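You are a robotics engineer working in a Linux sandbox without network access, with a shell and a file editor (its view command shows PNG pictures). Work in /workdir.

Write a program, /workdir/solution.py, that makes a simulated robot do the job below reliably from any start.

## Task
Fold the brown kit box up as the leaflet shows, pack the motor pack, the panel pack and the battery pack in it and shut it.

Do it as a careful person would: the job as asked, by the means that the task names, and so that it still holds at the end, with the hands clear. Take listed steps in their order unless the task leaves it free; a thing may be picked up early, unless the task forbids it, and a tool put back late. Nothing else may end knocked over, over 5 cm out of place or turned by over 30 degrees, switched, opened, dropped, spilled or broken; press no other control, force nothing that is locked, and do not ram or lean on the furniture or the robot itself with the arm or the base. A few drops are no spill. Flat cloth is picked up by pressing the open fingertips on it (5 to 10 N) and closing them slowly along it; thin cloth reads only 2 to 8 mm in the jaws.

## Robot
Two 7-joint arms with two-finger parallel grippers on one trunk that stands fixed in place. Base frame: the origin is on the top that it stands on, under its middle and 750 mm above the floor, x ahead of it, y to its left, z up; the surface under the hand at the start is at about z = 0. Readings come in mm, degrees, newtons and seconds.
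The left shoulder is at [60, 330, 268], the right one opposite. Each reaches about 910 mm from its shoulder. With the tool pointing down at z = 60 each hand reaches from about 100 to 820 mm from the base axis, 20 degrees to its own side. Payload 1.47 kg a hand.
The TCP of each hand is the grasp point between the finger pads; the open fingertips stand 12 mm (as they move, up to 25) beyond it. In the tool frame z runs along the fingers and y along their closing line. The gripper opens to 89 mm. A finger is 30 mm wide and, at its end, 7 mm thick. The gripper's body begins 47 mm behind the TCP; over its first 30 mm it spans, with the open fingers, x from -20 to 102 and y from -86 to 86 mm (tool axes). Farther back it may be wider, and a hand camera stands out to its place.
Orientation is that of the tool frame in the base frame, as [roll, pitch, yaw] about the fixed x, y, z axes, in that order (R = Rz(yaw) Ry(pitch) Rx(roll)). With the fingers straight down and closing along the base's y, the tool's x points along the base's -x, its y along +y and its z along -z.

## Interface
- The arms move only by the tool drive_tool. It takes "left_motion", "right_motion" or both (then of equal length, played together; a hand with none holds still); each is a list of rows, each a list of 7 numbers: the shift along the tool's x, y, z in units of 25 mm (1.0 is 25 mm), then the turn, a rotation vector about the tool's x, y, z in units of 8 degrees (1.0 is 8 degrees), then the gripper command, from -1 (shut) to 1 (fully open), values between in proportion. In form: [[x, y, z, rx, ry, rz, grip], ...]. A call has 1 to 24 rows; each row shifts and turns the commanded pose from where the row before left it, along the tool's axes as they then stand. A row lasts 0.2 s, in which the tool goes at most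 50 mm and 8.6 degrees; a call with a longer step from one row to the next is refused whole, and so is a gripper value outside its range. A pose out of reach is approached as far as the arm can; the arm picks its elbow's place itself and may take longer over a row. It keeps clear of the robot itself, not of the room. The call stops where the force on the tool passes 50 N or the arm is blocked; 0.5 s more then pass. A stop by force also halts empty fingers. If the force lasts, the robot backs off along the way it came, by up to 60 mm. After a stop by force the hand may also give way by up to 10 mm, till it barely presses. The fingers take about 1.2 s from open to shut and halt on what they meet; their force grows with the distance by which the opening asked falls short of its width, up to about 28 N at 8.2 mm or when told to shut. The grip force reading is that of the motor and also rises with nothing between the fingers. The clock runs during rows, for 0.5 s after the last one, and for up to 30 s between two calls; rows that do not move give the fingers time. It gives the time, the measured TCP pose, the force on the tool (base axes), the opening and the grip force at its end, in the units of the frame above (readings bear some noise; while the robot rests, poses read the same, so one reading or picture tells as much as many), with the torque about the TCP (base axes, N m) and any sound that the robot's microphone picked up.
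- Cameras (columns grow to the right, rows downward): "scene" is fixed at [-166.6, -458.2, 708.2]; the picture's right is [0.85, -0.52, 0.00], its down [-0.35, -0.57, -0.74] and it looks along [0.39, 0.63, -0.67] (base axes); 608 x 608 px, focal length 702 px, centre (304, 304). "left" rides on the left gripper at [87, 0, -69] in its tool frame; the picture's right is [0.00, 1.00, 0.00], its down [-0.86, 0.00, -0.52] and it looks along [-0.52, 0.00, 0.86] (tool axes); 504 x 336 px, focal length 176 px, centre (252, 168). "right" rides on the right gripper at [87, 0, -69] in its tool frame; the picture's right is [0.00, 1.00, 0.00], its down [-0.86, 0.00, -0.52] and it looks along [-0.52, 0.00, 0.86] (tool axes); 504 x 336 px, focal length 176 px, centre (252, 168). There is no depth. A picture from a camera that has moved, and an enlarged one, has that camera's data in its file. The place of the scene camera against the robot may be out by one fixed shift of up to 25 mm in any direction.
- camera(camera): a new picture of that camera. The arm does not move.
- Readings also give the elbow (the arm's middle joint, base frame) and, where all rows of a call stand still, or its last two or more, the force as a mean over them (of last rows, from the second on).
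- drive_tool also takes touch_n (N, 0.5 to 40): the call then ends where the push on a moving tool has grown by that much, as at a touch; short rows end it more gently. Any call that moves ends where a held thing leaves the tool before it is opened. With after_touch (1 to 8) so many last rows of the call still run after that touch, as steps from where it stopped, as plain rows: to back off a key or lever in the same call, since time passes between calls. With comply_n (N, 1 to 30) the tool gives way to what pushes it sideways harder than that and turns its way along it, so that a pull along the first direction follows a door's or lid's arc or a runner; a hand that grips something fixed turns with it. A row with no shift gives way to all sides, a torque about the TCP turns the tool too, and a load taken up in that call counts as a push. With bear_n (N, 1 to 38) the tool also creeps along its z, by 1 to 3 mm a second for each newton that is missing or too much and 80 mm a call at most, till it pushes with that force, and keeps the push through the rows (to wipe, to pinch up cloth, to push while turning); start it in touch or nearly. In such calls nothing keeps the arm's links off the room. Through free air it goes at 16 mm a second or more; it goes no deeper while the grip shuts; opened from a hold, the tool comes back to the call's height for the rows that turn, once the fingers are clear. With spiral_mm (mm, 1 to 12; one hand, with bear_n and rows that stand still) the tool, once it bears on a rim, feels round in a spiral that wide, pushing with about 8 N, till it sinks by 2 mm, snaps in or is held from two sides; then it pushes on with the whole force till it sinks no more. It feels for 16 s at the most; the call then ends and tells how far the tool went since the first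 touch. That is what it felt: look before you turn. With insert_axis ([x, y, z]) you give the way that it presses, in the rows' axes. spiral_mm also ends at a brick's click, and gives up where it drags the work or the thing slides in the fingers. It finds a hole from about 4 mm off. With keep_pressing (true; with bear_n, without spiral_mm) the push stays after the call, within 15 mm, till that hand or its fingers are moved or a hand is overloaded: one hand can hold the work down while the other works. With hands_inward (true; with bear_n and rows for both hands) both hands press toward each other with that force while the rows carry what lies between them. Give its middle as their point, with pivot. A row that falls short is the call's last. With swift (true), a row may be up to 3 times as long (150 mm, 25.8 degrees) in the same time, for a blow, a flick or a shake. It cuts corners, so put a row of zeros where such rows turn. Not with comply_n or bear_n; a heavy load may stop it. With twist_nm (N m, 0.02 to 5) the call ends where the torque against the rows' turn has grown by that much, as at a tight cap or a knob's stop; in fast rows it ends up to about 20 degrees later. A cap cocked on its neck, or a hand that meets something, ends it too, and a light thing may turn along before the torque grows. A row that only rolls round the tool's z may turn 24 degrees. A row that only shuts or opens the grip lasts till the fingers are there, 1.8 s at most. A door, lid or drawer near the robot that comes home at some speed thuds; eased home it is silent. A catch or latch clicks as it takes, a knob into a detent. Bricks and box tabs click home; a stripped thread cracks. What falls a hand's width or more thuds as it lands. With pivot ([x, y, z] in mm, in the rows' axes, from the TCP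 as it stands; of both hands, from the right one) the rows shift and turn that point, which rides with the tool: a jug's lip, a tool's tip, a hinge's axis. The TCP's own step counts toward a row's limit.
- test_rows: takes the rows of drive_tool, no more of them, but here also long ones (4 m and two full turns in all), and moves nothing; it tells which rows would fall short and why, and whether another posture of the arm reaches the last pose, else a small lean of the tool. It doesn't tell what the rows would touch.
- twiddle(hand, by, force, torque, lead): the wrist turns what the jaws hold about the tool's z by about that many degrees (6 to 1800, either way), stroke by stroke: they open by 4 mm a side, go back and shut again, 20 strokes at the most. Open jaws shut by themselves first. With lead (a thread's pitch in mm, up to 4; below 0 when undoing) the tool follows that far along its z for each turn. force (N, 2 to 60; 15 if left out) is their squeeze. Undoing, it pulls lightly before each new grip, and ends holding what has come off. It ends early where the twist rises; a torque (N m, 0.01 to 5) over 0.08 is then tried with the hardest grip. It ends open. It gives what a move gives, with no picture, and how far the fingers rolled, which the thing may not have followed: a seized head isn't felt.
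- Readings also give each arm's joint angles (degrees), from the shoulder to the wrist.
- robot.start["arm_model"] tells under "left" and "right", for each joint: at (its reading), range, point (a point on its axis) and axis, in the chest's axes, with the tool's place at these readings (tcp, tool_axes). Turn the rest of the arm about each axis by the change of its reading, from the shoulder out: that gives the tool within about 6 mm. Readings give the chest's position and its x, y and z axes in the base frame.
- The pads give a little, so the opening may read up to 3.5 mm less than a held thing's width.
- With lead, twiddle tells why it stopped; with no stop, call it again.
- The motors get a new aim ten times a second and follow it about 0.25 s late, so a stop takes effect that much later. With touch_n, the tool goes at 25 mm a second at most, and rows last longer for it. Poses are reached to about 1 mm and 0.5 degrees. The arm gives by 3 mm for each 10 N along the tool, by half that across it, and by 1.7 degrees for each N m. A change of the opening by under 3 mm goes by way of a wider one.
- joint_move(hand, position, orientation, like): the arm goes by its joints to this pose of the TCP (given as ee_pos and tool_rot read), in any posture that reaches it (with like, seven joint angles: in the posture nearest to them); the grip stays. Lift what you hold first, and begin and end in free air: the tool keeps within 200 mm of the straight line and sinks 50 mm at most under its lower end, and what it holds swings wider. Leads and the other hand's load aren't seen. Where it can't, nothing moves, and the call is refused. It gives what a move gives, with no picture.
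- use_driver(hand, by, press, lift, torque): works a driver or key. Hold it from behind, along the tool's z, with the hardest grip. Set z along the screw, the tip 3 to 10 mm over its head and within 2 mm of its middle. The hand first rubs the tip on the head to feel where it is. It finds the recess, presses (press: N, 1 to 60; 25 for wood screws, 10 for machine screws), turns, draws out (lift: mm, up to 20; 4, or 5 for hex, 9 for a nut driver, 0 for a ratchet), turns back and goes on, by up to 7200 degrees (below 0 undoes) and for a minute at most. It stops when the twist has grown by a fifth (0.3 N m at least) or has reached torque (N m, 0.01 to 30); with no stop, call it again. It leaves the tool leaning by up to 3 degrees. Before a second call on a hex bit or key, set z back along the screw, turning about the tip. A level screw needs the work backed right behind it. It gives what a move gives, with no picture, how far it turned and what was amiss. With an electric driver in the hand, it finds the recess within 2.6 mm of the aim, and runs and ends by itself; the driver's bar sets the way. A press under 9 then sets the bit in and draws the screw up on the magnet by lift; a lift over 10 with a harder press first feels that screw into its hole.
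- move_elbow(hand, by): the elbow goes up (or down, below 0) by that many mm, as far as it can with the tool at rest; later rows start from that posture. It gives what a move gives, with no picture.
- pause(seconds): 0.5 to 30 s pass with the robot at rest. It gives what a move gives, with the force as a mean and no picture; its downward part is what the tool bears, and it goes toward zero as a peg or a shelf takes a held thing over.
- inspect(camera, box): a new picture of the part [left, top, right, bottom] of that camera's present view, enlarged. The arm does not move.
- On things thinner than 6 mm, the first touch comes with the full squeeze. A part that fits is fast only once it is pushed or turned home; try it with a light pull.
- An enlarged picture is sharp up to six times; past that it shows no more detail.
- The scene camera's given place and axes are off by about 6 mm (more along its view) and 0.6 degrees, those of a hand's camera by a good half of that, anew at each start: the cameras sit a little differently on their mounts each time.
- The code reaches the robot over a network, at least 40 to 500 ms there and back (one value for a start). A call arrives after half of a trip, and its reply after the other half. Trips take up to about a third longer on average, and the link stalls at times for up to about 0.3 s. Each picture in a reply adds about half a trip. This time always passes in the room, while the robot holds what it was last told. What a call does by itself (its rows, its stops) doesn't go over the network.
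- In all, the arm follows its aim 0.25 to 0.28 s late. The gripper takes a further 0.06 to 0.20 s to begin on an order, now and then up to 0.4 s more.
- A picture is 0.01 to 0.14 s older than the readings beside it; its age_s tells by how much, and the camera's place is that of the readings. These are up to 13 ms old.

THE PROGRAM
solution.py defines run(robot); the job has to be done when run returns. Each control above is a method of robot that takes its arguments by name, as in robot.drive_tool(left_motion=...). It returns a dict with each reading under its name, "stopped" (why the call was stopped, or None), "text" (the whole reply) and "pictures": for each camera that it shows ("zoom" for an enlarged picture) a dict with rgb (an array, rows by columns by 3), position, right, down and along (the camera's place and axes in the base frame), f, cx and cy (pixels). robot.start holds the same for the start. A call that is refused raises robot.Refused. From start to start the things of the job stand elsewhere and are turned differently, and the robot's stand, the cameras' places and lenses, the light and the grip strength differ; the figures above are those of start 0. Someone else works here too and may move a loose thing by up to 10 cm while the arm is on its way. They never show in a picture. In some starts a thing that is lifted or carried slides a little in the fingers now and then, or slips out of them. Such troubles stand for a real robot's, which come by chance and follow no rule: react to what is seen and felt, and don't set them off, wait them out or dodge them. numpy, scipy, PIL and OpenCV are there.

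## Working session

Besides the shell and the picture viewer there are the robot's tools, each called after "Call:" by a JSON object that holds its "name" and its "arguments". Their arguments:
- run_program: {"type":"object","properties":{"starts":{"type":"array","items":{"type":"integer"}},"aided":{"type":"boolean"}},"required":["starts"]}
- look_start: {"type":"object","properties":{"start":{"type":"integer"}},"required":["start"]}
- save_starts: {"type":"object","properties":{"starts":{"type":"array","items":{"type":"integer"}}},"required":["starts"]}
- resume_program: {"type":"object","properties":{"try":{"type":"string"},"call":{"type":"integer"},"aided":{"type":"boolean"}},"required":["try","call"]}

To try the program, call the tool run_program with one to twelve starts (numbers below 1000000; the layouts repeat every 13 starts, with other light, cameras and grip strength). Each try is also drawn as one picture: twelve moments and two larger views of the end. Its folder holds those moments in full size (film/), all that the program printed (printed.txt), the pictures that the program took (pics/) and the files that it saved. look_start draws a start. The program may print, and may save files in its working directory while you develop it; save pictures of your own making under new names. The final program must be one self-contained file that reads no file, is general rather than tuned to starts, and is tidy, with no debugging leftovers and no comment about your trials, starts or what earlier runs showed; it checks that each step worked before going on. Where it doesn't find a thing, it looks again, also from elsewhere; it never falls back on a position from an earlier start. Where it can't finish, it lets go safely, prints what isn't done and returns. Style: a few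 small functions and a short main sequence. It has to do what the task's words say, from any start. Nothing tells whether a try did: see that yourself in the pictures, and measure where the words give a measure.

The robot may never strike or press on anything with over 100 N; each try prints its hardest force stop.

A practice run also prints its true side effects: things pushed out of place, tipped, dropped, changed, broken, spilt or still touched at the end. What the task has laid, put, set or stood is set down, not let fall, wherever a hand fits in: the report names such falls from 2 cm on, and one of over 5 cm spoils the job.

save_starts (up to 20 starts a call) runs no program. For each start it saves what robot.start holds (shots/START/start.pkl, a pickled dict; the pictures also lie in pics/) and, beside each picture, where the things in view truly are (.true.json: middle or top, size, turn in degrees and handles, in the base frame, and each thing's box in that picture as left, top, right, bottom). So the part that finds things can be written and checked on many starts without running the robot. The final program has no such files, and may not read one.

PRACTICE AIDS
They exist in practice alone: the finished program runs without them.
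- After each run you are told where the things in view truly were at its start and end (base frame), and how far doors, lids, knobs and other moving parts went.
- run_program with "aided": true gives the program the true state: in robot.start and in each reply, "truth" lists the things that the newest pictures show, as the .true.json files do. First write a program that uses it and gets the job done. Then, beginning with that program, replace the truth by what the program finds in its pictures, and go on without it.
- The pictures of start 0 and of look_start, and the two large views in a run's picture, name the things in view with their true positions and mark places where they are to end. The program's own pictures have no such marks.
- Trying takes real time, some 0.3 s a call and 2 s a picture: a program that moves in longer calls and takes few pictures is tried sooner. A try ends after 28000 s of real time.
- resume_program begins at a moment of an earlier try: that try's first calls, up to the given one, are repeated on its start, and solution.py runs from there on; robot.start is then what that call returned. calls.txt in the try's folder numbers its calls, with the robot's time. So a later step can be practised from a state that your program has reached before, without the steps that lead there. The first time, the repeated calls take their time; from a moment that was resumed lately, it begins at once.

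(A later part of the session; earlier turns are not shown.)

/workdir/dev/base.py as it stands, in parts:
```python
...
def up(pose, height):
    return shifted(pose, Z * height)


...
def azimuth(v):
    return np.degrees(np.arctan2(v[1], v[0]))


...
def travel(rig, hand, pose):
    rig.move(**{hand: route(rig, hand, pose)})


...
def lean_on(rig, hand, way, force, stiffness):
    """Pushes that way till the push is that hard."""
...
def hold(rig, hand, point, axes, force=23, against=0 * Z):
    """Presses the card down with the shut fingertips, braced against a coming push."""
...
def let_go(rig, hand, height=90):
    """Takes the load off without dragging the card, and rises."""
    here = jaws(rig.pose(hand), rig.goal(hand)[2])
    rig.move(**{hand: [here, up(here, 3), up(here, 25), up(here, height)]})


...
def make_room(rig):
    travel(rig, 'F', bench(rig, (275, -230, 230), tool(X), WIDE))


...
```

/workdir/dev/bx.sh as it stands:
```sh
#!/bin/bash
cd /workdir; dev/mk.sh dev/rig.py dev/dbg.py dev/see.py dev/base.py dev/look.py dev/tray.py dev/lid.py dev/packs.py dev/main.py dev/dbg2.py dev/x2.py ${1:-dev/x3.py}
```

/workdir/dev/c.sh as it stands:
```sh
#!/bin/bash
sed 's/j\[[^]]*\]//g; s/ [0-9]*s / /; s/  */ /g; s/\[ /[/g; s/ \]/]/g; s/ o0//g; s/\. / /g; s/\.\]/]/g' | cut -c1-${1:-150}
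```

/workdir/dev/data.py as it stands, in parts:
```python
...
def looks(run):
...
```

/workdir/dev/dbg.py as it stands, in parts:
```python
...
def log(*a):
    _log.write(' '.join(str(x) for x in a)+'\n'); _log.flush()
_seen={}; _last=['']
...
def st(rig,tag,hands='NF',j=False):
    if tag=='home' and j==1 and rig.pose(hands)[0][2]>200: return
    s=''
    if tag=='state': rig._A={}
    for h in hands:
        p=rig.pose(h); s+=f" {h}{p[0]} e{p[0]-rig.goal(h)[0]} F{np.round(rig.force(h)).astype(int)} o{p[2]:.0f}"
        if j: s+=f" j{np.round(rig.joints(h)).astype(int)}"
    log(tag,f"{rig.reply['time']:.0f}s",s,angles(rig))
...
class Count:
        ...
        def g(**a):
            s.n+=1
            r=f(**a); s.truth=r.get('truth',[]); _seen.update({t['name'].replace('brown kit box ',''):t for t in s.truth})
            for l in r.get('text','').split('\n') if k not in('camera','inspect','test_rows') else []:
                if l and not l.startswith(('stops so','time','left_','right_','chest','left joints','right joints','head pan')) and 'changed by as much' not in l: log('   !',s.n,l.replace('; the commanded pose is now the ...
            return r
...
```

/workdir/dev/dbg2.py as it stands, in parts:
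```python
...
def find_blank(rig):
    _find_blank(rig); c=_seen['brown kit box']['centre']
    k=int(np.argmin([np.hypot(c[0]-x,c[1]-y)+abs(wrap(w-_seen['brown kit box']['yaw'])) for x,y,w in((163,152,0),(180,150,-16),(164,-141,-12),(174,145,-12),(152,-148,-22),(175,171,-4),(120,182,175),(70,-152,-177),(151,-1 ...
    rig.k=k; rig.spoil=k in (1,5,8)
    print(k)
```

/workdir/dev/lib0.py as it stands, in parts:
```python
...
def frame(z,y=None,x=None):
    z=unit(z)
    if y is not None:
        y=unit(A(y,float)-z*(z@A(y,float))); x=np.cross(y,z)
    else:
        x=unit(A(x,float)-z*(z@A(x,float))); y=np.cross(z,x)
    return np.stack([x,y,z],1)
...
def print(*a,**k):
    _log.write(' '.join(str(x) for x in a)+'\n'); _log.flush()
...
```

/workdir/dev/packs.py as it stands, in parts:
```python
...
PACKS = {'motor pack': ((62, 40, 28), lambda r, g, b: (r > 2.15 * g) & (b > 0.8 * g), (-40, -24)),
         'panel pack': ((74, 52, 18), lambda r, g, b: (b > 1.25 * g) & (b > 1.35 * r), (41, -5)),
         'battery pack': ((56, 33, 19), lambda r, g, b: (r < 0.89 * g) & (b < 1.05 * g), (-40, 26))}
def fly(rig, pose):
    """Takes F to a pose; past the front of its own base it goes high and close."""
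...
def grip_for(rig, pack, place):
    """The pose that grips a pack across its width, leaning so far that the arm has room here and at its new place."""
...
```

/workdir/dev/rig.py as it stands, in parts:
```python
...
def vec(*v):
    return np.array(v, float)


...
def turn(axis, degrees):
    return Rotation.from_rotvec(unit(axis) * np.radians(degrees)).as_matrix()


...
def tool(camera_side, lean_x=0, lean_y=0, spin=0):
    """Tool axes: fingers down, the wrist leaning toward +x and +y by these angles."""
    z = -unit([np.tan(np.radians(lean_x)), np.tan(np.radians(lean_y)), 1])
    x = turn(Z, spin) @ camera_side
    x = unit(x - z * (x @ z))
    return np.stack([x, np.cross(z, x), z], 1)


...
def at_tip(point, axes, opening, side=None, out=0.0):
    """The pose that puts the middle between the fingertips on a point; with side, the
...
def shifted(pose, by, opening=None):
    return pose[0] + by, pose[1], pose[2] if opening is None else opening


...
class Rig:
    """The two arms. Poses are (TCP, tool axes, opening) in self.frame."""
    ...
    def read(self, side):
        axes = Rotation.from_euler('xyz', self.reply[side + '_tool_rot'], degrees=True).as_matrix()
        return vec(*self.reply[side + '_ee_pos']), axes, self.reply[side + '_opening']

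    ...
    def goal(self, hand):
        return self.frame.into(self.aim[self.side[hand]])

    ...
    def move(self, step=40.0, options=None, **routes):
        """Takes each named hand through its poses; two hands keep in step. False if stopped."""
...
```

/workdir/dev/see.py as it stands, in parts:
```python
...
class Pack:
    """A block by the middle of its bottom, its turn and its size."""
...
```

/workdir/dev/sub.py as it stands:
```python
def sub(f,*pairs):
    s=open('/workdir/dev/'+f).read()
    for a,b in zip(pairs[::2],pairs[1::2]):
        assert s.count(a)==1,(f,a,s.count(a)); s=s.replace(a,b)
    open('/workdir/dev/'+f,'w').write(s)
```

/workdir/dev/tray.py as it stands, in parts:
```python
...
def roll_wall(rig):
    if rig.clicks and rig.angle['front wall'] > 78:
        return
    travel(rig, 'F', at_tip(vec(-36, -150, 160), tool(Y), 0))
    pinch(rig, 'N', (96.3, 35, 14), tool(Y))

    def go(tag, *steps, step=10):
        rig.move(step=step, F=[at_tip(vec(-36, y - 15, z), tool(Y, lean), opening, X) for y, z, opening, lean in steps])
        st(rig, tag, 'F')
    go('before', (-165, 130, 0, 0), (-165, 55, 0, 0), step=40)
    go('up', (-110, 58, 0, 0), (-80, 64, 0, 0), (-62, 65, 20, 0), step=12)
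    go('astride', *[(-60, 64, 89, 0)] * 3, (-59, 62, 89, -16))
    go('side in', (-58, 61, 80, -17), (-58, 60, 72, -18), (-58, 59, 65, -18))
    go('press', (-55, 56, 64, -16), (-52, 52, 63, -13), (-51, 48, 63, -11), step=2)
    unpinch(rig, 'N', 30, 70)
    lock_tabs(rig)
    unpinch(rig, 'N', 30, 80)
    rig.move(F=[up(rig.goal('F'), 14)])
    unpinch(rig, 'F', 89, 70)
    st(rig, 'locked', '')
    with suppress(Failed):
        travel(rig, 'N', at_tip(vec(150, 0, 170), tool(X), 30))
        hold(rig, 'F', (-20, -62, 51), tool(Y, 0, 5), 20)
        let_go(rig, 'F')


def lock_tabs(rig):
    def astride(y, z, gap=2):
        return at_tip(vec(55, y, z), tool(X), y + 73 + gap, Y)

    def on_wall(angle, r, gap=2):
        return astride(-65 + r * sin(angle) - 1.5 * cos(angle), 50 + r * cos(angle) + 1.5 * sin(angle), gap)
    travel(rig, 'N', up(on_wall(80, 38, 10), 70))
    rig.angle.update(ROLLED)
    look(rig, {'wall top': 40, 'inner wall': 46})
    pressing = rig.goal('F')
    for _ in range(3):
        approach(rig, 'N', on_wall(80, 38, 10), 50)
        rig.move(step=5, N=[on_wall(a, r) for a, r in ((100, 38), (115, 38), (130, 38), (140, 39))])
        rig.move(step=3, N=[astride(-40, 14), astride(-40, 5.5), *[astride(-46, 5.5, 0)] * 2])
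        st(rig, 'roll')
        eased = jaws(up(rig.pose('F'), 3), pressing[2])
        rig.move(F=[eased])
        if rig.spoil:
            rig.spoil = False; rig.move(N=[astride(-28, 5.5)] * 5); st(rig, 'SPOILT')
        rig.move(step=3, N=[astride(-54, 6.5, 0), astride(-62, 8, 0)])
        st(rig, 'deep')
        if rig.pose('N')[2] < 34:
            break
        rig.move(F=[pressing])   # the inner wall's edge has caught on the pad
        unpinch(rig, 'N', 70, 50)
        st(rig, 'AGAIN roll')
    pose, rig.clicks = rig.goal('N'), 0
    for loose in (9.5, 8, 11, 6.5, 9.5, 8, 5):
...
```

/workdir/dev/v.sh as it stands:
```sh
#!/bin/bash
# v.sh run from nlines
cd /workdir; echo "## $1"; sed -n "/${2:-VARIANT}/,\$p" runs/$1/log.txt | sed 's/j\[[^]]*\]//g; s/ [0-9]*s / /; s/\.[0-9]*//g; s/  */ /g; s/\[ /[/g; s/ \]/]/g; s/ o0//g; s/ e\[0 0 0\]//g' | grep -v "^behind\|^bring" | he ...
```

```bash
cd /workdir/dev; cat sub.py; python3 - <<'E'
exec(open('sub.py').read())
import os; os.chdir('/workdir')
sub('tray.py',"""    with suppress(Failed):
        travel(rig, 'N', at_tip(vec(150, 0, 170), tool(X), 30))
        hold(rig, 'F', (-20, -62, 51), tool(Y, 0, 5), 20)
        let_go(rig, 'F')
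""","","""        if rig.spoil:
            rig.spoil = False; rig.move(N=[astride(-28, 5.5)] * 5); st(rig, 'SPOILT')
""","")
E
cd /workdir; for s in 104 105 107 109; do dev/v.sh 073_start$s '^before' 24 | dev/c.sh 150; done
```

```text
def sub(f,*pairs):
    s=open('/workdir/dev/'+f).read()
    for a,b in zip(pairs[::2],pairs[1::2]):
        assert s.count(a)==1,(f,a,s.count(a)); s=s.replace(a,b)
    open('/workdir/dev/'+f,'w').write(s)
## 073_start104
before F[-35 -182 78] F[-1 -1 0] box[0 -1 2] 0
up F[-46 -75 90] e[-0 1 0] F[0 -3 1] o20 ffe=90 fw=90 iw=33 nfe=97 wt=10 box[-1 1 2] -1
astride F[-82 -72 63] e[-0 2 1] F[0 -3 3] o89 iw=42 box[-1 1 2] -1
side in F[-74 -70 70] e[-1 2 2] F[-1 -3 5] o66 iw=49 nfe=90 ns=90 wt=14 box[-1 1 2] -1
press F[-72 -64 68] e[-1 1 6] F[-2 -9 13] o66 iw=56 wt=34 box[-1 2 2] -2
 see look True err[0 1] 0 moved [0 6] wt=35/34 iw=58/55
 ! 184 stopped in row 9 (right hand): the held thing left the tool
roll N[55 -61 32] e[0 -1 2] F[0 -2 3] o28 F[-70 -72 64] e[-0 1 2] F[-2 3 5] o64 iw=70 wt=88 box[0 -2 2] 1
deep N[55 -67 34] e[0 0 1] F[2 3 0] o16 F[-70 -73 67] e[-0 0 1] F[-2 -1 2] o63 iw=97 wt=74 box[0 -3 2] 1
squeezed N[55 -67 35] e[0 -0 0] F[2 -1 -3] o10 F[-70 -72 67] e[-0 1 2] F[-3 1 3] o63 iw=110 wt=70 box[0 0 3] 1 t1
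loose N[55 -68 34] e[0 -0 1] F[-1 0 2] o10 F[-69 -73 66] F[0 0 0] o63 iw=106 wt=74 box[1 0 2] 1
 ! 191 heard: click, click
lean F[-68 -70 60] e[1 3 14] F[0 -11 27] o68 iw=94 wt=87 box[1 0 2] 1
 ! 196 stopped in row 1 (right hand): the held thing left the tool
locked box[1 0 2] 1
 see look True err[-0 1] -0 moved [0 1] 
hold F[-20 -59 74] e[2 3 9] F[-1 -2 18] box[0 -1 2] 0
 see look_round True err[0 1] -0 moved [0 -0] fw=89/89 wt=87/88 iw=92/91 fs=89/89 ns=91/90 ffe=90/90 nfe=90/90
==== roll_wall done, calls 216
state fbe=-10 ffe=90 fs=89 fw=89 iw=91 nbe=-11 nfe=90 ns=90 wt=88 box[0 -1 2] 0
 see look True err[0 3] -0 BIGERR moved [-0 2] 
pinched N[96 38 38] F[-1 0 1] o3 box[0 -4 2] 0
carried N[98 36 38] F[0 1 0] o3 box[2 -5 2] 0
 see look_round True err[-0 0] 0 moved [1 -4] 
## 073_start105
before F[-36 -180 80] F[0 0 0] box[-1 -1 2] -0
up F[-45 -78 89] e[0 -1 -0] F[1 -3 2] o20 ffe=90 fw=90 iw=33 nfe=95 wt=7 box[-1 1 2] -1
astride F[-79 -74 62] e[2 -0 1] F[0 -4 5] o89 iw=42 box[0 1 2] -1
side in F[-72 -72 68] F[-3 -3 5] o65 iw=58 nfe=90 ns=90 wt=13 box[1 1 2] -1
press F[-70 -67 67] e[0 -1 5] F[-5 -12 17] o66 iw=62 wt=28 box[1 3 2] -1
 see look True err[-0 2] -0 moved [2 8] wt=36/29 iw=55/60
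 ! 191 stopped in row 4 (left hand): the held thing left the tool
roll N[57 -62 33] e[2 -2 3] F[2 0 8] o28 F[-69 -71 66] e[1 5 4] F[0 4 8] o64 fs=87 iw=101 wt=60 box[1 -2 2] 0
 ! 194 stopped in row 3 (right hand): the held thing left the tool
SPOILT N[54 -51 28] F[1 0 0] o47 F[-69 -71 69] F[-1 0 1] o63 fs=84 fw=87 iw=80 wt=45 box[2 -2 2] 0
deep N[54 -66 32] e[-0 0 -0] F[0 1 -3] o33 F[-69 -71 69] e[0 -0 0] F[1 -1 3] o63 iw=110 wt=38 box[4 -9 3] -1 t1
squeezed N[54 -67 33] e[-0 -0 -1] F[1 -2 -4] o14 F[-69 -70 70] e[-0 1 1] F[-1 2 3] o63 fs=87 fw=90 iw=123 wt=50 box[3 -2 7] 0 t2
loose N[55 -67 32] e[0 0 -1] F[0 -2 -3] o13 F[-69 -71 69] e[0 -0 0] F[0 1 3] o63 nbe=-16 wt=54 box[4 -1 5] 0 t1
squeezed N[55 -68 33] e[0 -0 -1] F[1 -2 -3] o10 F[-69 -71 70] e[-0 0 1] F[0 1 2] o63 wt=59 box[4 0 6] 0 t2
loose N[54 -67 32] F[1 -1 -1] o10 F[-69 -71 69] e[-0 -0 0] F[-1 0 1] o63 iw=120 box[2 0 5] 0 t2
 ! 202 stopped in row 1 (right hand): the held thing left the tool
 ! 203 heard: click, click
lean F[-66 -67 62] e[3 4 12] F[0 -9 28] o67 iw=101 nbe=-20 wt=80 box[2 2 2] 0
 ! 206 stopped in row 1 (right hand): the held thing left the tool
locked iw=96 nbe=-13 wt=83 box[2 -1 2] 1
 see look True err[-1 1] 0 moved [0 0] 
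hold F[-19 -58 75] e[0 4 11] F[-1 -2 19] box[1 -1 2] -0
 see look_round True err[-0 0] -0 moved [-0 -0] fw=90/89 wt=87/83 iw=92/96 fs=88/89 ns=91/90 ffe=90/90 nfe=90/90
==== roll_wall done, calls 228
## 073_start107
before F[-37 -180 78] F[0 -1 0] box[1 0 2] -0
up F[-45 -77 91] e[0 -0 1] F[1 -2 1] o20 ffe=90 fw=90 iw=27 nfe=94 box[0 2 2] -1
astride F[-81 -73 64] e[0 0 2] F[1 -1 2] o89 iw=34 wt=12 box[0 2 2] -1
side in F[-73 -71 71] e[-0 1 3] F[-2 -2 4] o65 iw=42 nfe=90 ns=90 wt=15 box[0 2 2] -1
 ! 180 stopped in row 2 (right hand): the held thing left the tool
press F[-70 -65 66] e[0 0 5] F[-2 -8 16] o66 iw=47 wt=44 box[0 3 2] -1
 see look True err[0 1] 0 moved [1 6] wt=42/45 iw=51/45
 ! 187 stopped in row 9 (right hand): the held thing left the tool
roll N[55 -60 32] e[0 -1 1] F[2 -1 2] o28 F[-70 -72 64] e[1 1 2] F[-1 2 3] o63 iw=62 wt=95 box[1 -2 2] 1
deep N[55 -66 33] F[3 0 1] o17 F[-69 -73 67] e[0 0 1] F[-3 -1 1] o63 iw=92 wt=77 box[1 -3 2] -0
squeezed N[55 -68 34] e[0 -0 -0] F[2 -1 -2] o9 F[-69 -72 68] e[-0 2 2] F[-3 1 0] o63 iw=109 wt=71 box[1 0 3] 1
loose N[55 -67 34] e[0 -0 1] F[0 0 3] o9 F[-68 -73 66] e[0 0 1] F[0 0 0] o62 iw=102 wt=78 box[3 0 2] -0
 ! 194 heard: click, click
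lean F[-66 -71 60] e[3 2 14] F[1 -9 28] o68 iw=93 wt=88 box[3 0 2] -0
 ! 198 stopped in row 1 (right hand): the held thing left the tool
locked box[4 0 2] 1
 see look True err[-0 0] -0 moved [3 1] 
hold F[-20 -59 74] e[1 5 11] F[0 -1 20] iw=90 box[1 -1 2] 0
reset N[116 163 341] F[0 0 0] o89 box[1 -1 2] 0
 see look_round True err[-0 -0] -0 moved [-0 -1] fw=89/89 wt=87/89 iw=92/90 fs=90/89 ns=90/90 ffe=90/90 nfe=90/90
==== roll_wall done, calls 221
state fbe=-11 ffe=90 fs=89 fw=89 iw=90 nbe=-13 nfe=90 ns=90 wt=89 box[1 0 2] 0
 see look True err[-0 2] -0 moved [0 2] 
pinched N[96 38 39] F[-1 0 0] o3 box[-1 -2 2] 0
## 073_start109
before F[-41 -179 82] F[0 0 0] box[0 -2 2] 0
up F[-42 -80 89] e[3 -3 -1] F[1 -2 1] o20 ffe=90 fw=90 iw=32 nfe=96 box[-1 1 2] -1
astride F[-79 -76 61] e[3 -2 -0] F[0 -5 6] o89 iw=41 nfe=99 wt=9 box[-1 2 2] -1
side in F[-72 -74 67] e[0 -1 0] F[-3 -5 6] o68 iw=52 nfe=90 ns=90 wt=13 box[0 1 2] -1
press F[-70 -68 67] e[0 -2 5] F[-6 -11 16] o66 wt=40 box[1 2 2] -2
 see look True err[0 2] -0 moved [3 9] wt=28/38 iw=63/50
 ! 192 stopped in row 4 (left hand): the held thing left the tool
 ! 193 stopped in row 2 (right hand): the held thing left the tool
roll N[55 -60 31] e[0 -1 0] F[0 -3 2] o28 F[-73 -75 64] e[-0 1 2] F[1 3 4] o64 iw=68 wt=89 box[-1 -1 2] 0
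SPOILT N[55 -50 29] F[-1 1 0] o47 F[-73 -76 66] F[-1 -1 1] o63 fw=87 iw=55 ns=88 wt=75 box[-1 0 2] 0
deep N[55 -69 31] F[0 -1 0] o17 F[-73 -75 67] e[0 0 1] F[-1 1 2] o63 iw=98 box[0 -5 3] 0 t1
squeezed N[55 -69 33] F[0 -1 -3] o9 F[-73 -75 68] e[0 1 1] F[0 1 3] o63 fw=90 iw=109 wt=71 box[0 -2 5] 0 t2
loose N[55 -69 32] F[-1 1 1] o10 F[-73 -76 66] e[0 -0 0] F[0 -1 -1] o63 iw=107 box[0 -2 2] 0
 ! 200 heard: click, click
lean F[-69 -73 59] e[3 2 12] F[3 -11 27] o68 iw=93 wt=87 box[0 -1 2] 0
 ! 204 stopped in row 1 (right hand): the held thing left the tool
locked box[1 -1 2] 0
 see look True err[-1 1] -0 moved [-0 0] 
hold F[-20 -60 74] e[1 3 10] F[1 -1 18] box[1 -1 2] 0
 see look_round True err[-1 0] -0 moved [0 -1] fw=90/89 wt=87/88 iw=92/91 fs=90/89 ns=89/90 ffe=90/90 nfe=90/90
==== roll_wall done, calls 224
state fbe=-9 ffe=90 fs=89 fw=89 iw=91 nbe=-11 nfe=90 ns=90 wt=88 box[1 0 2] 0
 see look True err[-0 4] -0 BIGERR moved [0 4] 
pinched N[97 36 37] F[0 0 0] o3 box[1 -4 2] 0
```

```bash
cd /workdir; python3 - <<'E'
exec(open('dev/sub.py').read())
sub('tray.py',"""    pressing = rig.goal('F')
""","""    lean_on(rig, 'F', -Z, 24, 2.6)
    pressing = rig.goal('F')
""")
sub('dbg2.py',"; rig.spoil=k in (1,5,8)","")
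E
cat > dev/x3.py <<'E'
def tp(rig,n):
    t=_seen[n]; return Pack(rig.frame.axes.T@(vec(*t['centre'])-rig.frame.origin)-Z*PACKS[n][0][2]/2, azimuth(rig.frame.axes.T@turn(Z,t['yaw'])@X), vec(*PACKS[n][0]))
def show(rig,tag):
    rig.robot.camera(camera=rig.side['F'])
    log(tag,[(n[:5],t['centre'],t.get('yaw'),t.get('tilt')) for n,t in _seen.items() if 'pack' in n or 'board' in n])
def run(robot):
    rig=Rig(robot); find_blank(rig); make_room(rig); show(rig,'start')
    for n,f,way in (('motor pack',2,X),('battery pack',3,-Y),('panel pack',5,Y)):
        p=tp(rig,n); g,lean,low=grip_for(rig,p,p.bottom+1000*X)
        top=at_tip(p.bottom+Z*p.size[2],g[1],0); way=turn(Z,azimuth(p.along))@way
        fly(rig,up(top,60)); show(rig,'before '+n); rig.move(F=[up(top,20)])
        rig.move(options={'touch_n':f},F=[up(top,-12)]); st(rig,'touch','F')
        for k in range(3):
            rig.move(step=5,F=[shifted(rig.goal('F'),way*10)]); st(rig,'slide','F')
        let_go(rig,'F',60); show(rig,'after '+n)
        p=tp(rig,n); top=at_tip(p.bottom+Z*p.size[2],g[1],0); rig.move(F=[up(top,20)])
        rig.move(options={'touch_n':f},F=[up(top,-12)]); st(rig,'touch','F')
        h=rig.goal('F'); rig.move(step=4,options={'bear_n':f+1},F=[shifted(h,-way*30)]); st(rig,'bear','F')
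        let_go(rig,'F',60); show(rig,'back '+n)
E
dev/bx.sh
```

```text
(no output)
```

Call:
{"name": "run_program", "arguments": {"starts": [0,5,9], "aided": true}}

```text
start 0: the program ran to its end; ended at 75 s after 54 calls; force stops 0; side effects: none; picture: runs/074_start0/film.png
truly, at the start (base frame, mm): brown kit box middle [163.0, 152.0, 2.0], turned 0.0 degrees; motor pack middle [318.0, -121.0, 22.0], turned 127.0 degrees; brown kit box inside top [163.0, 154.0, 3.0], turned 0.0 degrees; panel pack middle [252.0, -162.0, 17.0], turned 118.0 degrees; box leaflet middle [420.0, 187.0, 133.0], turned -88.0 degrees; pack board middle [252.0, -162.0, 4.0], turned 122.0 degrees; brown kit box right front ear middle [284.0, 56.0, 2.0], turned to -0.0 degrees (shut 90.0, open 0.0); brown kit box right side middle [284.0, 153.0, 2.0], turned to 0.0 degrees (shut 90.0, open 0.0); brown kit box right back ear middle [283.0, 248.0, 2.0], turned to 0.0 degrees (shut 90.0, open 0.0); brown kit box inner wall middle [164.0, 2.0, 2.0], turned to 0.0 degrees (shut 90.0, open 0.0); brown kit box wall top middle [164.0, 29.0, 2.0], turned to -0.0 degrees (shut 90.0, open 0.0); brown kit box right lid wing middle [272.0, 342.0, 2.0], turned to 0.0 degrees (shut 90.0, open 0.0); brown kit box front wall middle [164.0, 57.0, 2.0], turned to -0.0 degrees (shut 90.0, open 0.0)
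truly, at the end (base frame, mm): brown kit box middle [163.0, 152.0, 2.0], turned 0.0 degrees; motor pack middle [332.0, -137.0, 22.0], turned 127.0 degrees; brown kit box inside top [163.0, 154.0, 3.0], turned 0.0 degrees; panel pack middle [271.0, -152.0, 17.0], turned 118.0 degrees; battery pack middle [169.0, -217.0, 18.0], turned 130.0 degrees; pack board middle [252.0, -162.0, 4.0], turned 122.0 degrees; brown kit box inner wall middle [164.0, 2.0, 2.0], turned to 0.0 degrees (shut 90.0, open 0.0); brown kit box right front ear middle [284.0, 56.0, 2.0], turned to -0.0 degrees (shut 90.0, open 0.0); brown kit box wall top middle [164.0, 29.0, 2.0], turned to -0.0 degrees (shut 90.0, open 0.0); brown kit box front wall middle [164.0, 57.0, 2.0], turned to -0.0 degrees (shut 90.0, open 0.0); brown kit box right side middle [284.0, 153.0, 2.0], turned to 0.0 degrees (shut 90.0, open 0.0); box leaflet middle [420.0, 187.0, 133.0], turned -88.0 degrees; brown kit box left front ear middle [43.0, 54.0, 2.0], turned to -0.0 degrees (shut 90.0, open 0.0); brown kit box right lid wing middle [272.0, 342.0, 2.0], turned to 0.0 degrees (shut 90.0, open 0.0); brown kit box right back ear middle [283.0, 248.0, 2.0], turned to 0.0 degrees (shut 90.0, open 0.0); brown kit box lid middle [162.0, 339.0, 2.0], turned to 0.0 degrees (shut 90.0, open 0.0)
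truly, parts that move: brown kit box right front ear turns from 90 (shut) to 0 (open) degrees: -0 at the start, -0 to -0 on the way, -0 at the end; brown kit box right side turns from 90 (shut) to 0 (open) degrees: 0 at the start, 0 to 0 on the way, 0 at the end; brown kit box right back ear turns from 90 (shut) to 0 (open) degrees: 0 at the start, 0 to 0 on the way, 0 at the end; brown kit box inner wall turns from 90 (shut) to 0 (open) degrees: 0 at the start, 0 to 0 on the way, 0 at the end; brown kit box wall top turns from 90 (shut) to 0 (open) degrees: -0 at the start, -0 to -0 on the way, -0 at the end; brown kit box right lid wing turns from 90 (shut) to 0 (open) degrees: 0 at the start, 0 to 0 on the way, 0 at the end; brown kit box front wall turns from 90 (shut) to 0 (open) degrees: -0 at the start, -0 to -0 on the way, -0 at the end; brown kit box lid turns from 90 (shut) to 0 (open) degrees: 0 at the start, 0 to 0 on the way, 0 at the end
0

start 5: the program ran to its end; ended at 67 s after 54 calls; force stops 0; side effects: none; picture: runs/074_start5/film.png
truly, at the start (base frame, mm): brown kit box middle [175.0, 171.0, 2.0], turned -4.0 degrees; motor pack middle [196.0, -201.0, 22.0], turned 89.0 degrees; brown kit box inside top [175.0, 172.0, 3.0], turned -4.0 degrees; panel pack middle [118.0, -193.0, 17.0], turned 80.0 degrees; battery pack middle [40.0, -186.0, 18.0], turned 92.0 degrees; box leaflet middle [442.0, 124.0, 133.0], turned -88.0 degrees; brown kit box right front ear middle [288.0, 64.0, 2.0], turned to -0.0 degrees (shut 90.0, open 0.0); brown kit box right side middle [295.0, 162.0, 2.0], turned to 0.0 degrees (shut 90.0, open 0.0); brown kit box right back ear middle [302.0, 257.0, 2.0], turned to 0.0 degrees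 (shut 90.0, open 0.0); brown kit box front wall middle [168.0, 75.0, 2.0], turned to -0.0 degrees (shut 90.0, open 0.0); brown kit box wall top middle [166.0, 48.0, 2.0], turned to -0.0 degrees (shut 90.0, open 0.0); brown kit box inner wall middle [164.0, 21.0, 2.0], turned to 0.0 degrees (shut 90.0, open 0.0); brown kit box back wall middle [182.0, 266.0, 2.0], turned to -0.0 degrees (shut 90.0, open 0.0); pack board middle [118.0, -193.0, 4.0], turned 84.0 degrees; brown kit box right lid wing middle [299.0, 351.0, 2.0], turned to 0.0 degrees (shut 90.0, open 0.0); brown kit box lid middle [189.0, 356.0, 2.0], turned to 0.0 degrees (shut 90.0, open 0.0)
truly, at the end (base frame, mm): brown kit box middle [175.0, 171.0, 2.0], turned -4.0 degrees; motor pack middle [195.0, -217.0, 22.0], turned 89.0 degrees; brown kit box inside top [175.0, 172.0, 3.0], turned -4.0 degrees; panel pack middle [144.0, -198.0, 17.0], turned 80.0 degrees; battery pack middle [17.0, -187.0, 18.0], turned 92.0 degrees; pack board middle [118.0, -193.0, 4.0], turned 84.0 degrees; brown kit box inner wall middle [164.0, 21.0, 2.0], turned to 0.0 degrees (shut 90.0, open 0.0); brown kit box wall top middle [166.0, 48.0, 2.0], turned to -0.0 degrees (shut 90.0, open 0.0); brown kit box front wall middle [168.0, 75.0, 2.0], turned to -0.0 degrees (shut 90.0, open 0.0); brown kit box left front ear middle [48.0, 82.0, 2.0], turned to -0.0 degrees (shut 90.0, open 0.0); brown kit box right front ear middle [288.0, 64.0, 2.0], turned to -0.0 degrees (shut 90.0, open 0.0); brown kit box right lid wing middle [299.0, 351.0, 2.0], turned to 0.0 degrees (shut 90.0, open 0.0); brown kit box right back ear middle [302.0, 257.0, 2.0], turned to 0.0 degrees (shut 90.0, open 0.0); brown kit box lid middle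 [189.0, 356.0, 2.0], turned to 0.0 degrees (shut 90.0, open 0.0); box leaflet middle [442.0, 124.0, 133.0], turned -88.0 degrees; brown kit box back wall middle [182.0, 266.0, 2.0], turned to -0.0 degrees (shut 90.0, open 0.0)
truly, parts that move: brown kit box right front ear turns from 90 (shut) to 0 (open) degrees: -0 at the start, -0 to -0 on the way, -0 at the end; brown kit box right side turns from 90 (shut) to 0 (open) degrees: 0 at the start, 0 to 0 on the way, 0 at the end; brown kit box right back ear turns from 90 (shut) to 0 (open) degrees: 0 at the start, 0 to 0 on the way, 0 at the end; brown kit box front wall turns from 90 (shut) to 0 (open) degrees: -0 at the start, -0 to -0 on the way, -0 at the end; brown kit box wall top turns from 90 (shut) to 0 (open) degrees: -0 at the start, -0 to -0 on the way, -0 at the end; brown kit box inner wall turns from 90 (shut) to 0 (open) degrees: 0 at the start, 0 to 0 on the way, 0 at the end; brown kit box back wall turns from 90 (shut) to 0 (open) degrees: -0 at the start, -0 to -0 on the way, -0 at the end; brown kit box right lid wing turns from 90 (shut) to 0 (open) degrees: 0 at the start, 0 to 0 on the way, 0 at the end
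5

start 9: the program ran to its end; ended at 75 s after 54 calls; force stops 0; side effects: none; picture: runs/074_start9/film.png
truly, at the start (base frame, mm): brown kit box middle [195.0, -161.0, 2.0], turned 161.0 degrees; motor pack middle [211.0, 194.0, 22.0], turned 94.0 degrees; brown kit box inside top [195.0, -163.0, 3.0], turned 161.0 degrees; panel pack middle [133.0, 195.0, 17.0], turned 85.0 degrees; battery pack middle [55.0, 197.0, 18.0], turned 97.0 degrees; brown kit box left front ear middle [341.0, -107.0, 2.0], turned to -0.0 degrees (shut 90.0, open 0.0); brown kit box left side middle [310.0, -200.0, 2.0], turned to 0.0 degrees (shut 90.0, open 0.0); brown kit box wall top middle [234.0, -44.0, 2.0], turned to -0.0 degrees (shut 90.0, open 0.0); brown kit box front wall middle [226.0, -70.0, 2.0], turned to -0.0 degrees (shut 90.0, open 0.0); brown kit box inner wall middle [243.0, -19.0, 2.0], turned to 0.0 degrees (shut 90.0, open 0.0); brown kit box left back ear middle [279.0, -290.0, 2.0], turned to 0.0 degrees (shut 90.0, open 0.0); brown kit box back wall middle [165.0, -252.0, 2.0], turned to -0.0 degrees (shut 90.0, open 0.0); pack board middle [133.0, 195.0, 4.0], turned 89.0 degrees; brown kit box left lid wing middle [240.0, -376.0, 2.0], turned to 0.0 degrees (shut 90.0, open 0.0); brown kit box right front ear middle [112.0, -31.0, 2.0], turned to -0.0 degrees (shut 90.0, open 0.0)
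truly, at the end (base frame, mm): brown kit box middle [195.0, -161.0, 2.0], turned 161.0 degrees; motor pack middle [213.0, 186.0, 22.0], turned 93.0 degrees; brown kit box inside top [195.0, -163.0, 3.0], turned 161.0 degrees; panel pack middle [114.0, 196.0, 17.0], turned 85.0 degrees; battery pack middle [70.0, 202.0, 18.0], turned 90.0 degrees; pack board middle [133.0, 195.0, 4.0], turned 89.0 degrees; brown kit box right front ear middle [112.0, -31.0, 2.0], turned to -0.0 degrees (shut 90.0, open 0.0); brown kit box inner wall middle [243.0, -19.0, 2.0], turned to 0.0 degrees (shut 90.0, open 0.0); brown kit box wall top middle [234.0, -44.0, 2.0], turned to -0.0 degrees (shut 90.0, open 0.0); brown kit box front wall middle [226.0, -70.0, 2.0], turned to -0.0 degrees (shut 90.0, open 0.0); brown kit box right side middle [81.0, -123.0, 2.0], turned to 0.0 degrees (shut 90.0, open 0.0); brown kit box left back ear middle [279.0, -290.0, 2.0], turned to 0.0 degrees (shut 90.0, open 0.0); brown kit box left lid wing middle [240.0, -376.0, 2.0], turned to 0.0 degrees (shut 90.0, open 0.0); brown kit box left side middle [310.0, -200.0, 2.0], turned to 0.0 degrees (shut 90.0, open 0.0); brown kit box back wall middle [165.0, -252.0, 2.0], turned to -0.0 degrees (shut 90.0, open 0.0); box leaflet middle [-167.0, -68.0, 133.0], turned 92.0 degrees
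truly, parts that move: brown kit box left front ear turns from 90 (shut) to 0 (open) degrees: -0 at the start, -0 to -0 on the way, -0 at the end; brown kit box left side turns from 90 (shut) to 0 (open) degrees: 0 at the start, 0 to 0 on the way, 0 at the end; brown kit box wall top turns from 90 (shut) to 0 (open) degrees: -0 at the start, -0 to -0 on the way, -0 at the end; brown kit box front wall turns from 90 (shut) to 0 (open) degrees: -0 at the start, -0 to -0 on the way, -0 at the end; brown kit box inner wall turns from 90 (shut) to 0 (open) degrees: 0 at the start, 0 to 0 on the way, 0 at the end; brown kit box left back ear turns from 90 (shut) to 0 (open) degrees: 0 at the start, 0 to 0 on the way, 0 at the end; brown kit box back wall turns from 90 (shut) to 0 (open) degrees: -0 at the start, -0 to -0 on the way, -0 at the end; brown kit box left lid wing turns from 90 (shut) to 0 (open) degrees: 0 at the start, 0 to 0 on the way, 0 at the end
9
```

```bash
cd /workdir; for s in 0 9; do grep -E '^(start|after|back|touch|slide|bear)' runs/074_start$s/log.txt | sed "s/('pack[^)]*)//; s/\.0//g" | dev/c.sh 200; done
```

```text
start [('motor', [318, -121, 22], 127, 0), ('panel', [252, -162, 17], 118, 0), , ('batte', [186, -203, 18], 130, 0)]
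touch F[160.2 -271.9 60.2] e[0 0 0] F[0 0 0] box[5 1 2] -0
slide F[154.3 -263.7 60.5] e[0 0 0] F[-1 0 0] box[5 1 2] -0
slide F[147.7 -255.8 60.5] e[0 0 0] F[0 0 0] box[5 1 2] -0
slide F[141.7 -247.9 60.3] e[0 0 0] F[0 0 1] box[5 1 2] -0
after motor pack [('motor', [317, -118, 22], 127, 0), ('panel', [252, -162, 17], 118, 0), , ('batte', [186, -203, 18], 130, 0)]
touch F[159.2 -267.6 60.4] e[0 0 0] F[-1 0 1] box[5 1 2] -0
bear F[176.7 -291.7 60.2] e[0 0 0] F[0 1 3] box[5 1 2] -0
back motor pack [('motor', [332, -137, 22], 127, 0), ('panel', [252, -162, 17], 118, 0), , ('batte', [186, -204, 18], 130, 0)]
touch F[20.8 -345.6 55.4] e[0 0 0] F[0 0 0] box[5 1 2] -0
slide F[28.1 -339.2 55.3] e[0 0 0] F[1 0 0] box[5 1 2] -0
slide F[35.5 -332.4 55.7] e[0 0 0] F[0 0 1] box[5 1 2] -0
slide F[43.7 -325.9 55.4] e[0 0 0] F[0 0 0] box[5 1 2] -0
after battery pack [('motor', [332, -137, 22], 127, 0), ('panel', [252, -162, 17], 118, 0), , ('batte', [191, -199, 18], 130, 0)]
touch F[25.8 -342 55.2] e[0 0 0] F[0 -1 1] box[5 1 2] -0
bear F[4.4 -359.8 55.3] e[0 0 0] F[2 0 6] box[5 1 2] -0
back battery pack [('motor', [332, -137, 22], 127, 0), ('panel', [252, -162, 17], 118, 0), , ('batte', [169, -217, 18], 130, 0)]
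touch F[94.6 -312.3 50.3] e[0 0 0] F[0 0 1] box[5 1 2] -0
slide F[85.3 -317.3 50.3] e[0 0 0] F[0 0 0] box[5 1 2] -0
slide F[76.3 -321.5 50.4] e[0 0 0] F[-1 1 0] box[5 1 2] -0
slide F[67.9 -326.4 50.2] e[0.4 -0.2 -0.2] F[1 1 2] box[5 1 2] -0
after panel pack [('motor', [332, -137, 22], 127, 0), ('panel', [247, -165, 17], 118, 0), , ('batte', [169, -217, 18], 130, 0)]
touch F[88.8 -315.8 50.3] e[0 0 0] F[-1 0 0] box[5 1 2] -0
bear F[115.3 -301.7 50.3] e[0 0 0] F[-3 -1 6] box[5 1 2] -0
back panel pack [('motor', [332, -137, 22], 127, 0), ('panel', [271, -152, 17], 118, 0), , ('batte', [169, -217, 18], 130, 0)]
start [('motor', [211, 194, 22], 94, 0), ('panel', [133, 195, 17], 85, 0), ('batte', [55, 197, 18], 97, 0),]
touch F[-91 -337.2 62.4] e[0 0 0] F[0 1 2] box[3 0 2] 1
slide F[-95.6 -345.5 62.4] e[0 0 0] F[1 1 1] box[3 0 2] 1
slide F[-98.7 -354.4 62.4] e[0.7 0.4 0] F[1 1 3] box[3 0 2] 1
slide F[-103.7 -363.7 62.5] e[0 0 0] F[0 0 1] box[3 0 2] 1
after motor pack [('motor', [210, 217, 22], 93, 0), ('panel', [133, 196, 17], 85, 0), ('batte', [55, 197, 18], 97, 0),]
touch F[-98.7 -359.7 62.4] e[0 0 0] F[-1 -1 2] box[3 0 2] 1
bear F[-86.4 -331.7 62.4] e[0 0 0] F[0 -2 5] box[3 0 2] 1
back motor pack [('motor', [214, 186, 22], 93, 0), ('panel', [133, 195, 17], 85, 0), ('batte', [55, 197, 18], 97, 0),]
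touch F[-237.5 -286.7 55.3] e[0 0 0] F[0 -1 0] box[3 0 2] 1
slide F[-247.1 -283.2 55.5] e[0 0 0] F[1 0 0] box[3 0 2] 1
slide F[-255.5 -278.9 55.5] e[0 0 0] F[1 0 0] box[3 0 2] 1
slide F[-265.2 -274.5 55.7] e[0 0 0] F[0 0 1] box[3 0 2] 1
after battery pack [('motor', [213, 186, 22], 93, 0), ('panel', [133, 195, 17], 85, 0), ('batte', [48, 197, 17], 96, 0),]
touch F[-242.5 -283.6 55.3] e[0 0 0] F[0 0 2] box[3 0 2] 1
bear F[-216.3 -296.5 55.3] e[0 0 0] F[-3 1 8] box[3 0 2] 1
back battery pack [('motor', [214, 186, 22], 93, 0), ('panel', [133, 195, 17], 85, 0), ('batte', [75, 200, 18], 97, 0),]
touch F[-165.7 -308.9 54.1] e[0 0 0] F[1 -1 2] box[3 0 2] 1
slide F[-154.5 -311.8 54.2] e[0 0 0] F[0 0 -1] box[3 0 2] 1
slide F[-146 -314 54] e[0 0 0] F[0 0 0] box[3 0 2] 1
slide F[-135.9 -316 54.4] e[0 0 0] F[1 -1 0] box[3 0 2] 1
after panel pack [('motor', [214, 186, 22], 93, 0), ('panel', [142, 193, 17], 85, 0), ('batte', [75, 200, 18], 97, 0),]
touch F[-156 -309.9 54.1] e[0 0 0] F[0 -1 2] box[3 0 2] 1
bear F[-182.9 -302.7 54] e[0 0 0] F[2 0 6] box[3 0 2] 1
back panel pack [('motor', [213, 186, 22], 93, 0), ('panel', [114, 196, 17], 85, 0), ('batte', [70, 202, 18], 90, 0),]
```

```bash
cd /workdir; for f in $(grep -l "TROUBLE \(pack_box\|clear_the\)" runs/0[67]*/log.txt); do grep -B4 -A1 -m1 "TROUBLE \(pack_box\|clear_the\).*left the tool" $f | grep -E "gripped|left the|^at|over" | sed 's/N\[[^F]*F\[[^F]*//' | dev/c.sh 110 | sed "s|^|${f:5:12} |"; done | head -50
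```

```text
061_start26/ gripped F[58.2 -200.7 34.1] e[0 0 0] F[1 0 0] o51 box[0 -2 2] -0
061_start26/  ! 428 stopped in row 15 (right hand): the held thing left the tool
061_start26/ TROUBLE pack_box stopped in row 15 (right hand): the held thing left the tool; the commanded pose is now the m
061_start26/ at F[38.6 -5.2 92.3] e[0 0 0] F[0 1 -1] box[0 -2 2] -0
065_start43/ gripped F[-122.7 -571.3 38.6] e[0 0 0] F[0 0 1] o33 box[-1 0 2] 0
065_start43/  ! 482 stopped in row 8 (right hand): the held thing left the tool
065_start43/ TROUBLE pack_box stopped in row 8 (right hand): the held thing left the tool; the commanded pose is now the me
065_start43/ at F[27.3 -512.2 222.8] e[0 0 0] F[-1 0 0] box[-1 0 2] 0
068_start69/ gripped F[51.1 -549.8 44.8] e[0 0 0] F[0 0 -1] o40 box[-1 0 2] 0
068_start69/  ! 431 stopped in row 8 (right hand): the held thing left the tool
068_start69/ TROUBLE pack_box stopped in row 8 (right hand): the held thing left the tool; the commanded pose is now the me
068_start69/ at F[105.7 -435 226.1] e[0 0 0] F[0 0 0] box[-1 0 2] 0
068_start72/ gripped F[14.8 -233.6 37.1] e[0 0 0] F[0 -1 0] o51 box[-1 -1 2] -0
068_start72/  ! 431 stopped in row 9 (left hand): the held thing left the tool
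068_start72/ TROUBLE pack_box stopped in row 9 (left hand): the held thing left the tool; the commanded pose is now the mea
068_start72/ at F[45.8 -106.5 94.5] e[0 0 0] F[0 0 0] box[-1 -1 2] -0
068_start75/ gripped F[-21.8 -129 44.5] e[0 0 0] F[0 1 0] o39 box[-1 -2 2] -0
068_start75/  ! 272 stopped in row 7 (left hand): the held thing left the tool
068_start75/ TROUBLE clear_the_way stopped in row 7 (left hand): the held thing left the tool; the commanded pose is now th
068_start75/ at F[84.1 -271.2 222] e[0 0 0] F[0 0 0] box[-1 -2 2] -0
073_start104 gripped F[77.9 -213.8 34.9] e[0 0 0] F[0 0 0] o51 box[0 0 2] 0
073_start104  ! 439 stopped in row 15 (right hand): the held thing left the tool
073_start104 TROUBLE pack_box stopped in row 15 (right hand): the held thing left the tool; the commanded pose is now the m
073_start104 at F[40.8 -4.3 94.4] e[0 0 0] F[0 1 0] box[0 0 2] 0
073_start105 gripped F[72.7 -328.8 37.5] e[0 0 0] F[0 0 0] o51 box[0 -1 2] -0
073_start105  ! 457 stopped in row 9 (right hand): the held thing left the tool
073_start105 TROUBLE pack_box stopped in row 9 (right hand): the held thing left the tool; the commanded pose is now the me
073_start105 at F[45.2 -3.4 97.3] e[0 0 0] F[0 -1 1] box[0 -1 2] -0
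073_start108 gripped F[48.9 -549.6 45.3] e[0 0 0] F[1 1 1] o40 box[-1 -1 2] -0
073_start108  ! 462 stopped in row 13 (right hand): the held thing left the tool
073_start108 TROUBLE pack_box stopped in row 13 (right hand): the held thing left the tool; the commanded pose is now the m
073_start108 at F[-40.6 -22.7 180.7] e[0 0 0] F[0 -1 0] box[-1 0 2] -0
073_start113 gripped F[-121.2 -251.9 39.9] e[0 0 0] F[0 0 0] o33 box[-1 -1 2] 0
073_start113  ! 462 stopped in row 7 (left hand): the held thing left the tool
073_start113 TROUBLE pack_box stopped in row 7 (left hand): the held thing left the tool; the commanded pose is now the mea
073_start113 at F[-100.9 -132.5 98] e[0 0 0] F[0 1 1] box[-1 -1 2] 0
```

```bash
cd /workdir; cat dev/kin.py; python3 - <<'E'
import json,glob
for k in range(13):
    for d in sorted(glob.glob('/workdir/runs/07[03]_start*')+glob.glob('/workdir/runs/068_start*')):
        if int(d.split('start')[1])%13==k:
            L=[json.loads(l) for l in open(d+'/looks.jsonl')][:12]; T=L[-1]['truth']; m=L[-1]['mirror']
            print(k,m,*[(n[:6],T[n]['centre'][0],m*T[n]['centre'][1],m*T[n]['yaw']) for n in('box leaflet','pack board','motor pack','battery pack') if n in T]); break
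E
```

```text
import numpy as np, pickle
from scipy.spatial.transform import Rotation as Rot
S=pickle.load(open('/workdir/shots/0/start.pkl','rb'))
def rv(a,t):
    K=np.array([[0,-a[2],a[1]],[a[2],0,-a[0]],[-a[1],a[0],0]]); return np.eye(3)+np.sin(t)*K+(1-np.cos(t))*K@K
class Arm:
    def __init__(s,h):
        m=S['arm_model'][h]; s.at=np.radians(m['at']); s.rng=np.radians(m['range']); o=np.array([0,0,268.])
        s.pt=np.array(m['point'])+o; s.ax=np.array(m['axis']); s.ax/=np.linalg.norm(s.ax,axis=1)[:,None]; s.tcp=np.array(m['tcp'])+o; s.R0=np.array(m['tool_axes']).T
    def fk(s,q):
        R=np.eye(3); t=np.zeros(3); P=[];Ax=[]
        for i in range(7):
            P.append(R@s.pt[i]+t); Ax.append(R@s.ax[i])
            r=rv(s.ax[i],q[i]-s.at[i]); t=t+R@(s.pt[i]-r@s.pt[i]); R=R@r
        return R@s.tcp+t,R@s.R0,np.array(P),np.array(Ax)
    def ik(s,p,R,q0,it=80):
        q=np.array(q0,float)
        for k in range(it):
            x,Q,P,Ax=s.fk(q); e=np.r_[(p-x)/300,Rot.from_matrix(R@Q.T).as_rotvec()]
            if np.linalg.norm(e)<1e-3: return q
            J=np.r_[np.cross(Ax,x-P).T/300,Ax.T]
            d=J.T@np.linalg.solve(J@J.T+1e-3*np.eye(6),e); d*=min(1,0.4/np.abs(d).max())
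            q=np.clip(q+d,s.rng[:,0],s.rng[:,1])
        return None
0 1 ('box le', 420.0, 187.0, -88.0) ('pack b', 252.0, -162.0, 122.0) ('motor ', 318.0, -121.0, 127.0) ('batter', 186.0, -203.0, 130.0)
1 1 ('box le', 515.0, -29.0, -108.0) ('pack b', 247.0, -274.0, 17.0) ('motor ', 270.0, -349.0, 22.0) ('batter', 223.0, -200.0, 25.0)
2 1 ('box le', 462.0, -191.0, -106.0) ('pack b', 149.0, -532.0, -57.0) ('motor ', 84.0, -575.0, -52.0) ('batter', 215.0, -490.0, -49.0)
3 1 ('box le', 473.0, 211.0, -81.0) ('pack b', 270.0, -140.0, -68.0) ('motor ', 197.0, -169.0, -63.0) ('batter', 342.0, -111.0, -60.0)
4 1 ('box le', 482.0, -148.0, -84.0) ('pack b', 138.0, -506.0, 101.0) ('motor ', 215.0, -491.0, 106.0) ('batter', 62.0, -521.0, 109.0)
5 1 ('box le', 442.0, 124.0, -88.0) ('pack b', 118.0, -193.0, 84.0) ('motor ', 196.0, -201.0, 89.0) ('batter', 40.0, -186.0, 92.0)
6 -1 ('pack b', 117.0, -574.0, -46.0) ('motor ', 173.0, -520.0, -51.0) ('batter', 62.0, -629.0, -54.0)
7 -1 ('pack b', 139.0, -178.0, -100.0) ('motor ', 216.0, -192.0, -105.0) ('batter', 62.0, -164.0, -108.0)
8 -1 ('pack b', 195.0, -191.0, -177.0) ('motor ', 200.0, -269.0, 178.0) ('batter', 191.0, -114.0, 175.0)
9 -1 ('box le', -167.0, 68.0, -92.0) ('pack b', 133.0, -195.0, -89.0) ('motor ', 211.0, -194.0, -94.0) ('batter', 55.0, -197.0, -97.0)
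10 -1 ('pack b', 163.0, -150.0, 6.0) ('motor ', 155.0, -73.0, 1.0) ('batter', 171.0, -228.0, -2.0)
11 1 ('box le', 440.0, 1.0, -84.0) ('pack b', 167.0, -173.0, -83.0) ('motor ', 90.0, -182.0, -78.0) ('batter', 245.0, -163.0, -75.0)
12 1 ('box le', 438.0, -115.0, -75.0) ('pack b', 309.0, -540.0, 61.0) ('motor ', 377.0, -578.0, 66.0) ('batter', 241.0, -502.0, 69.0)
```

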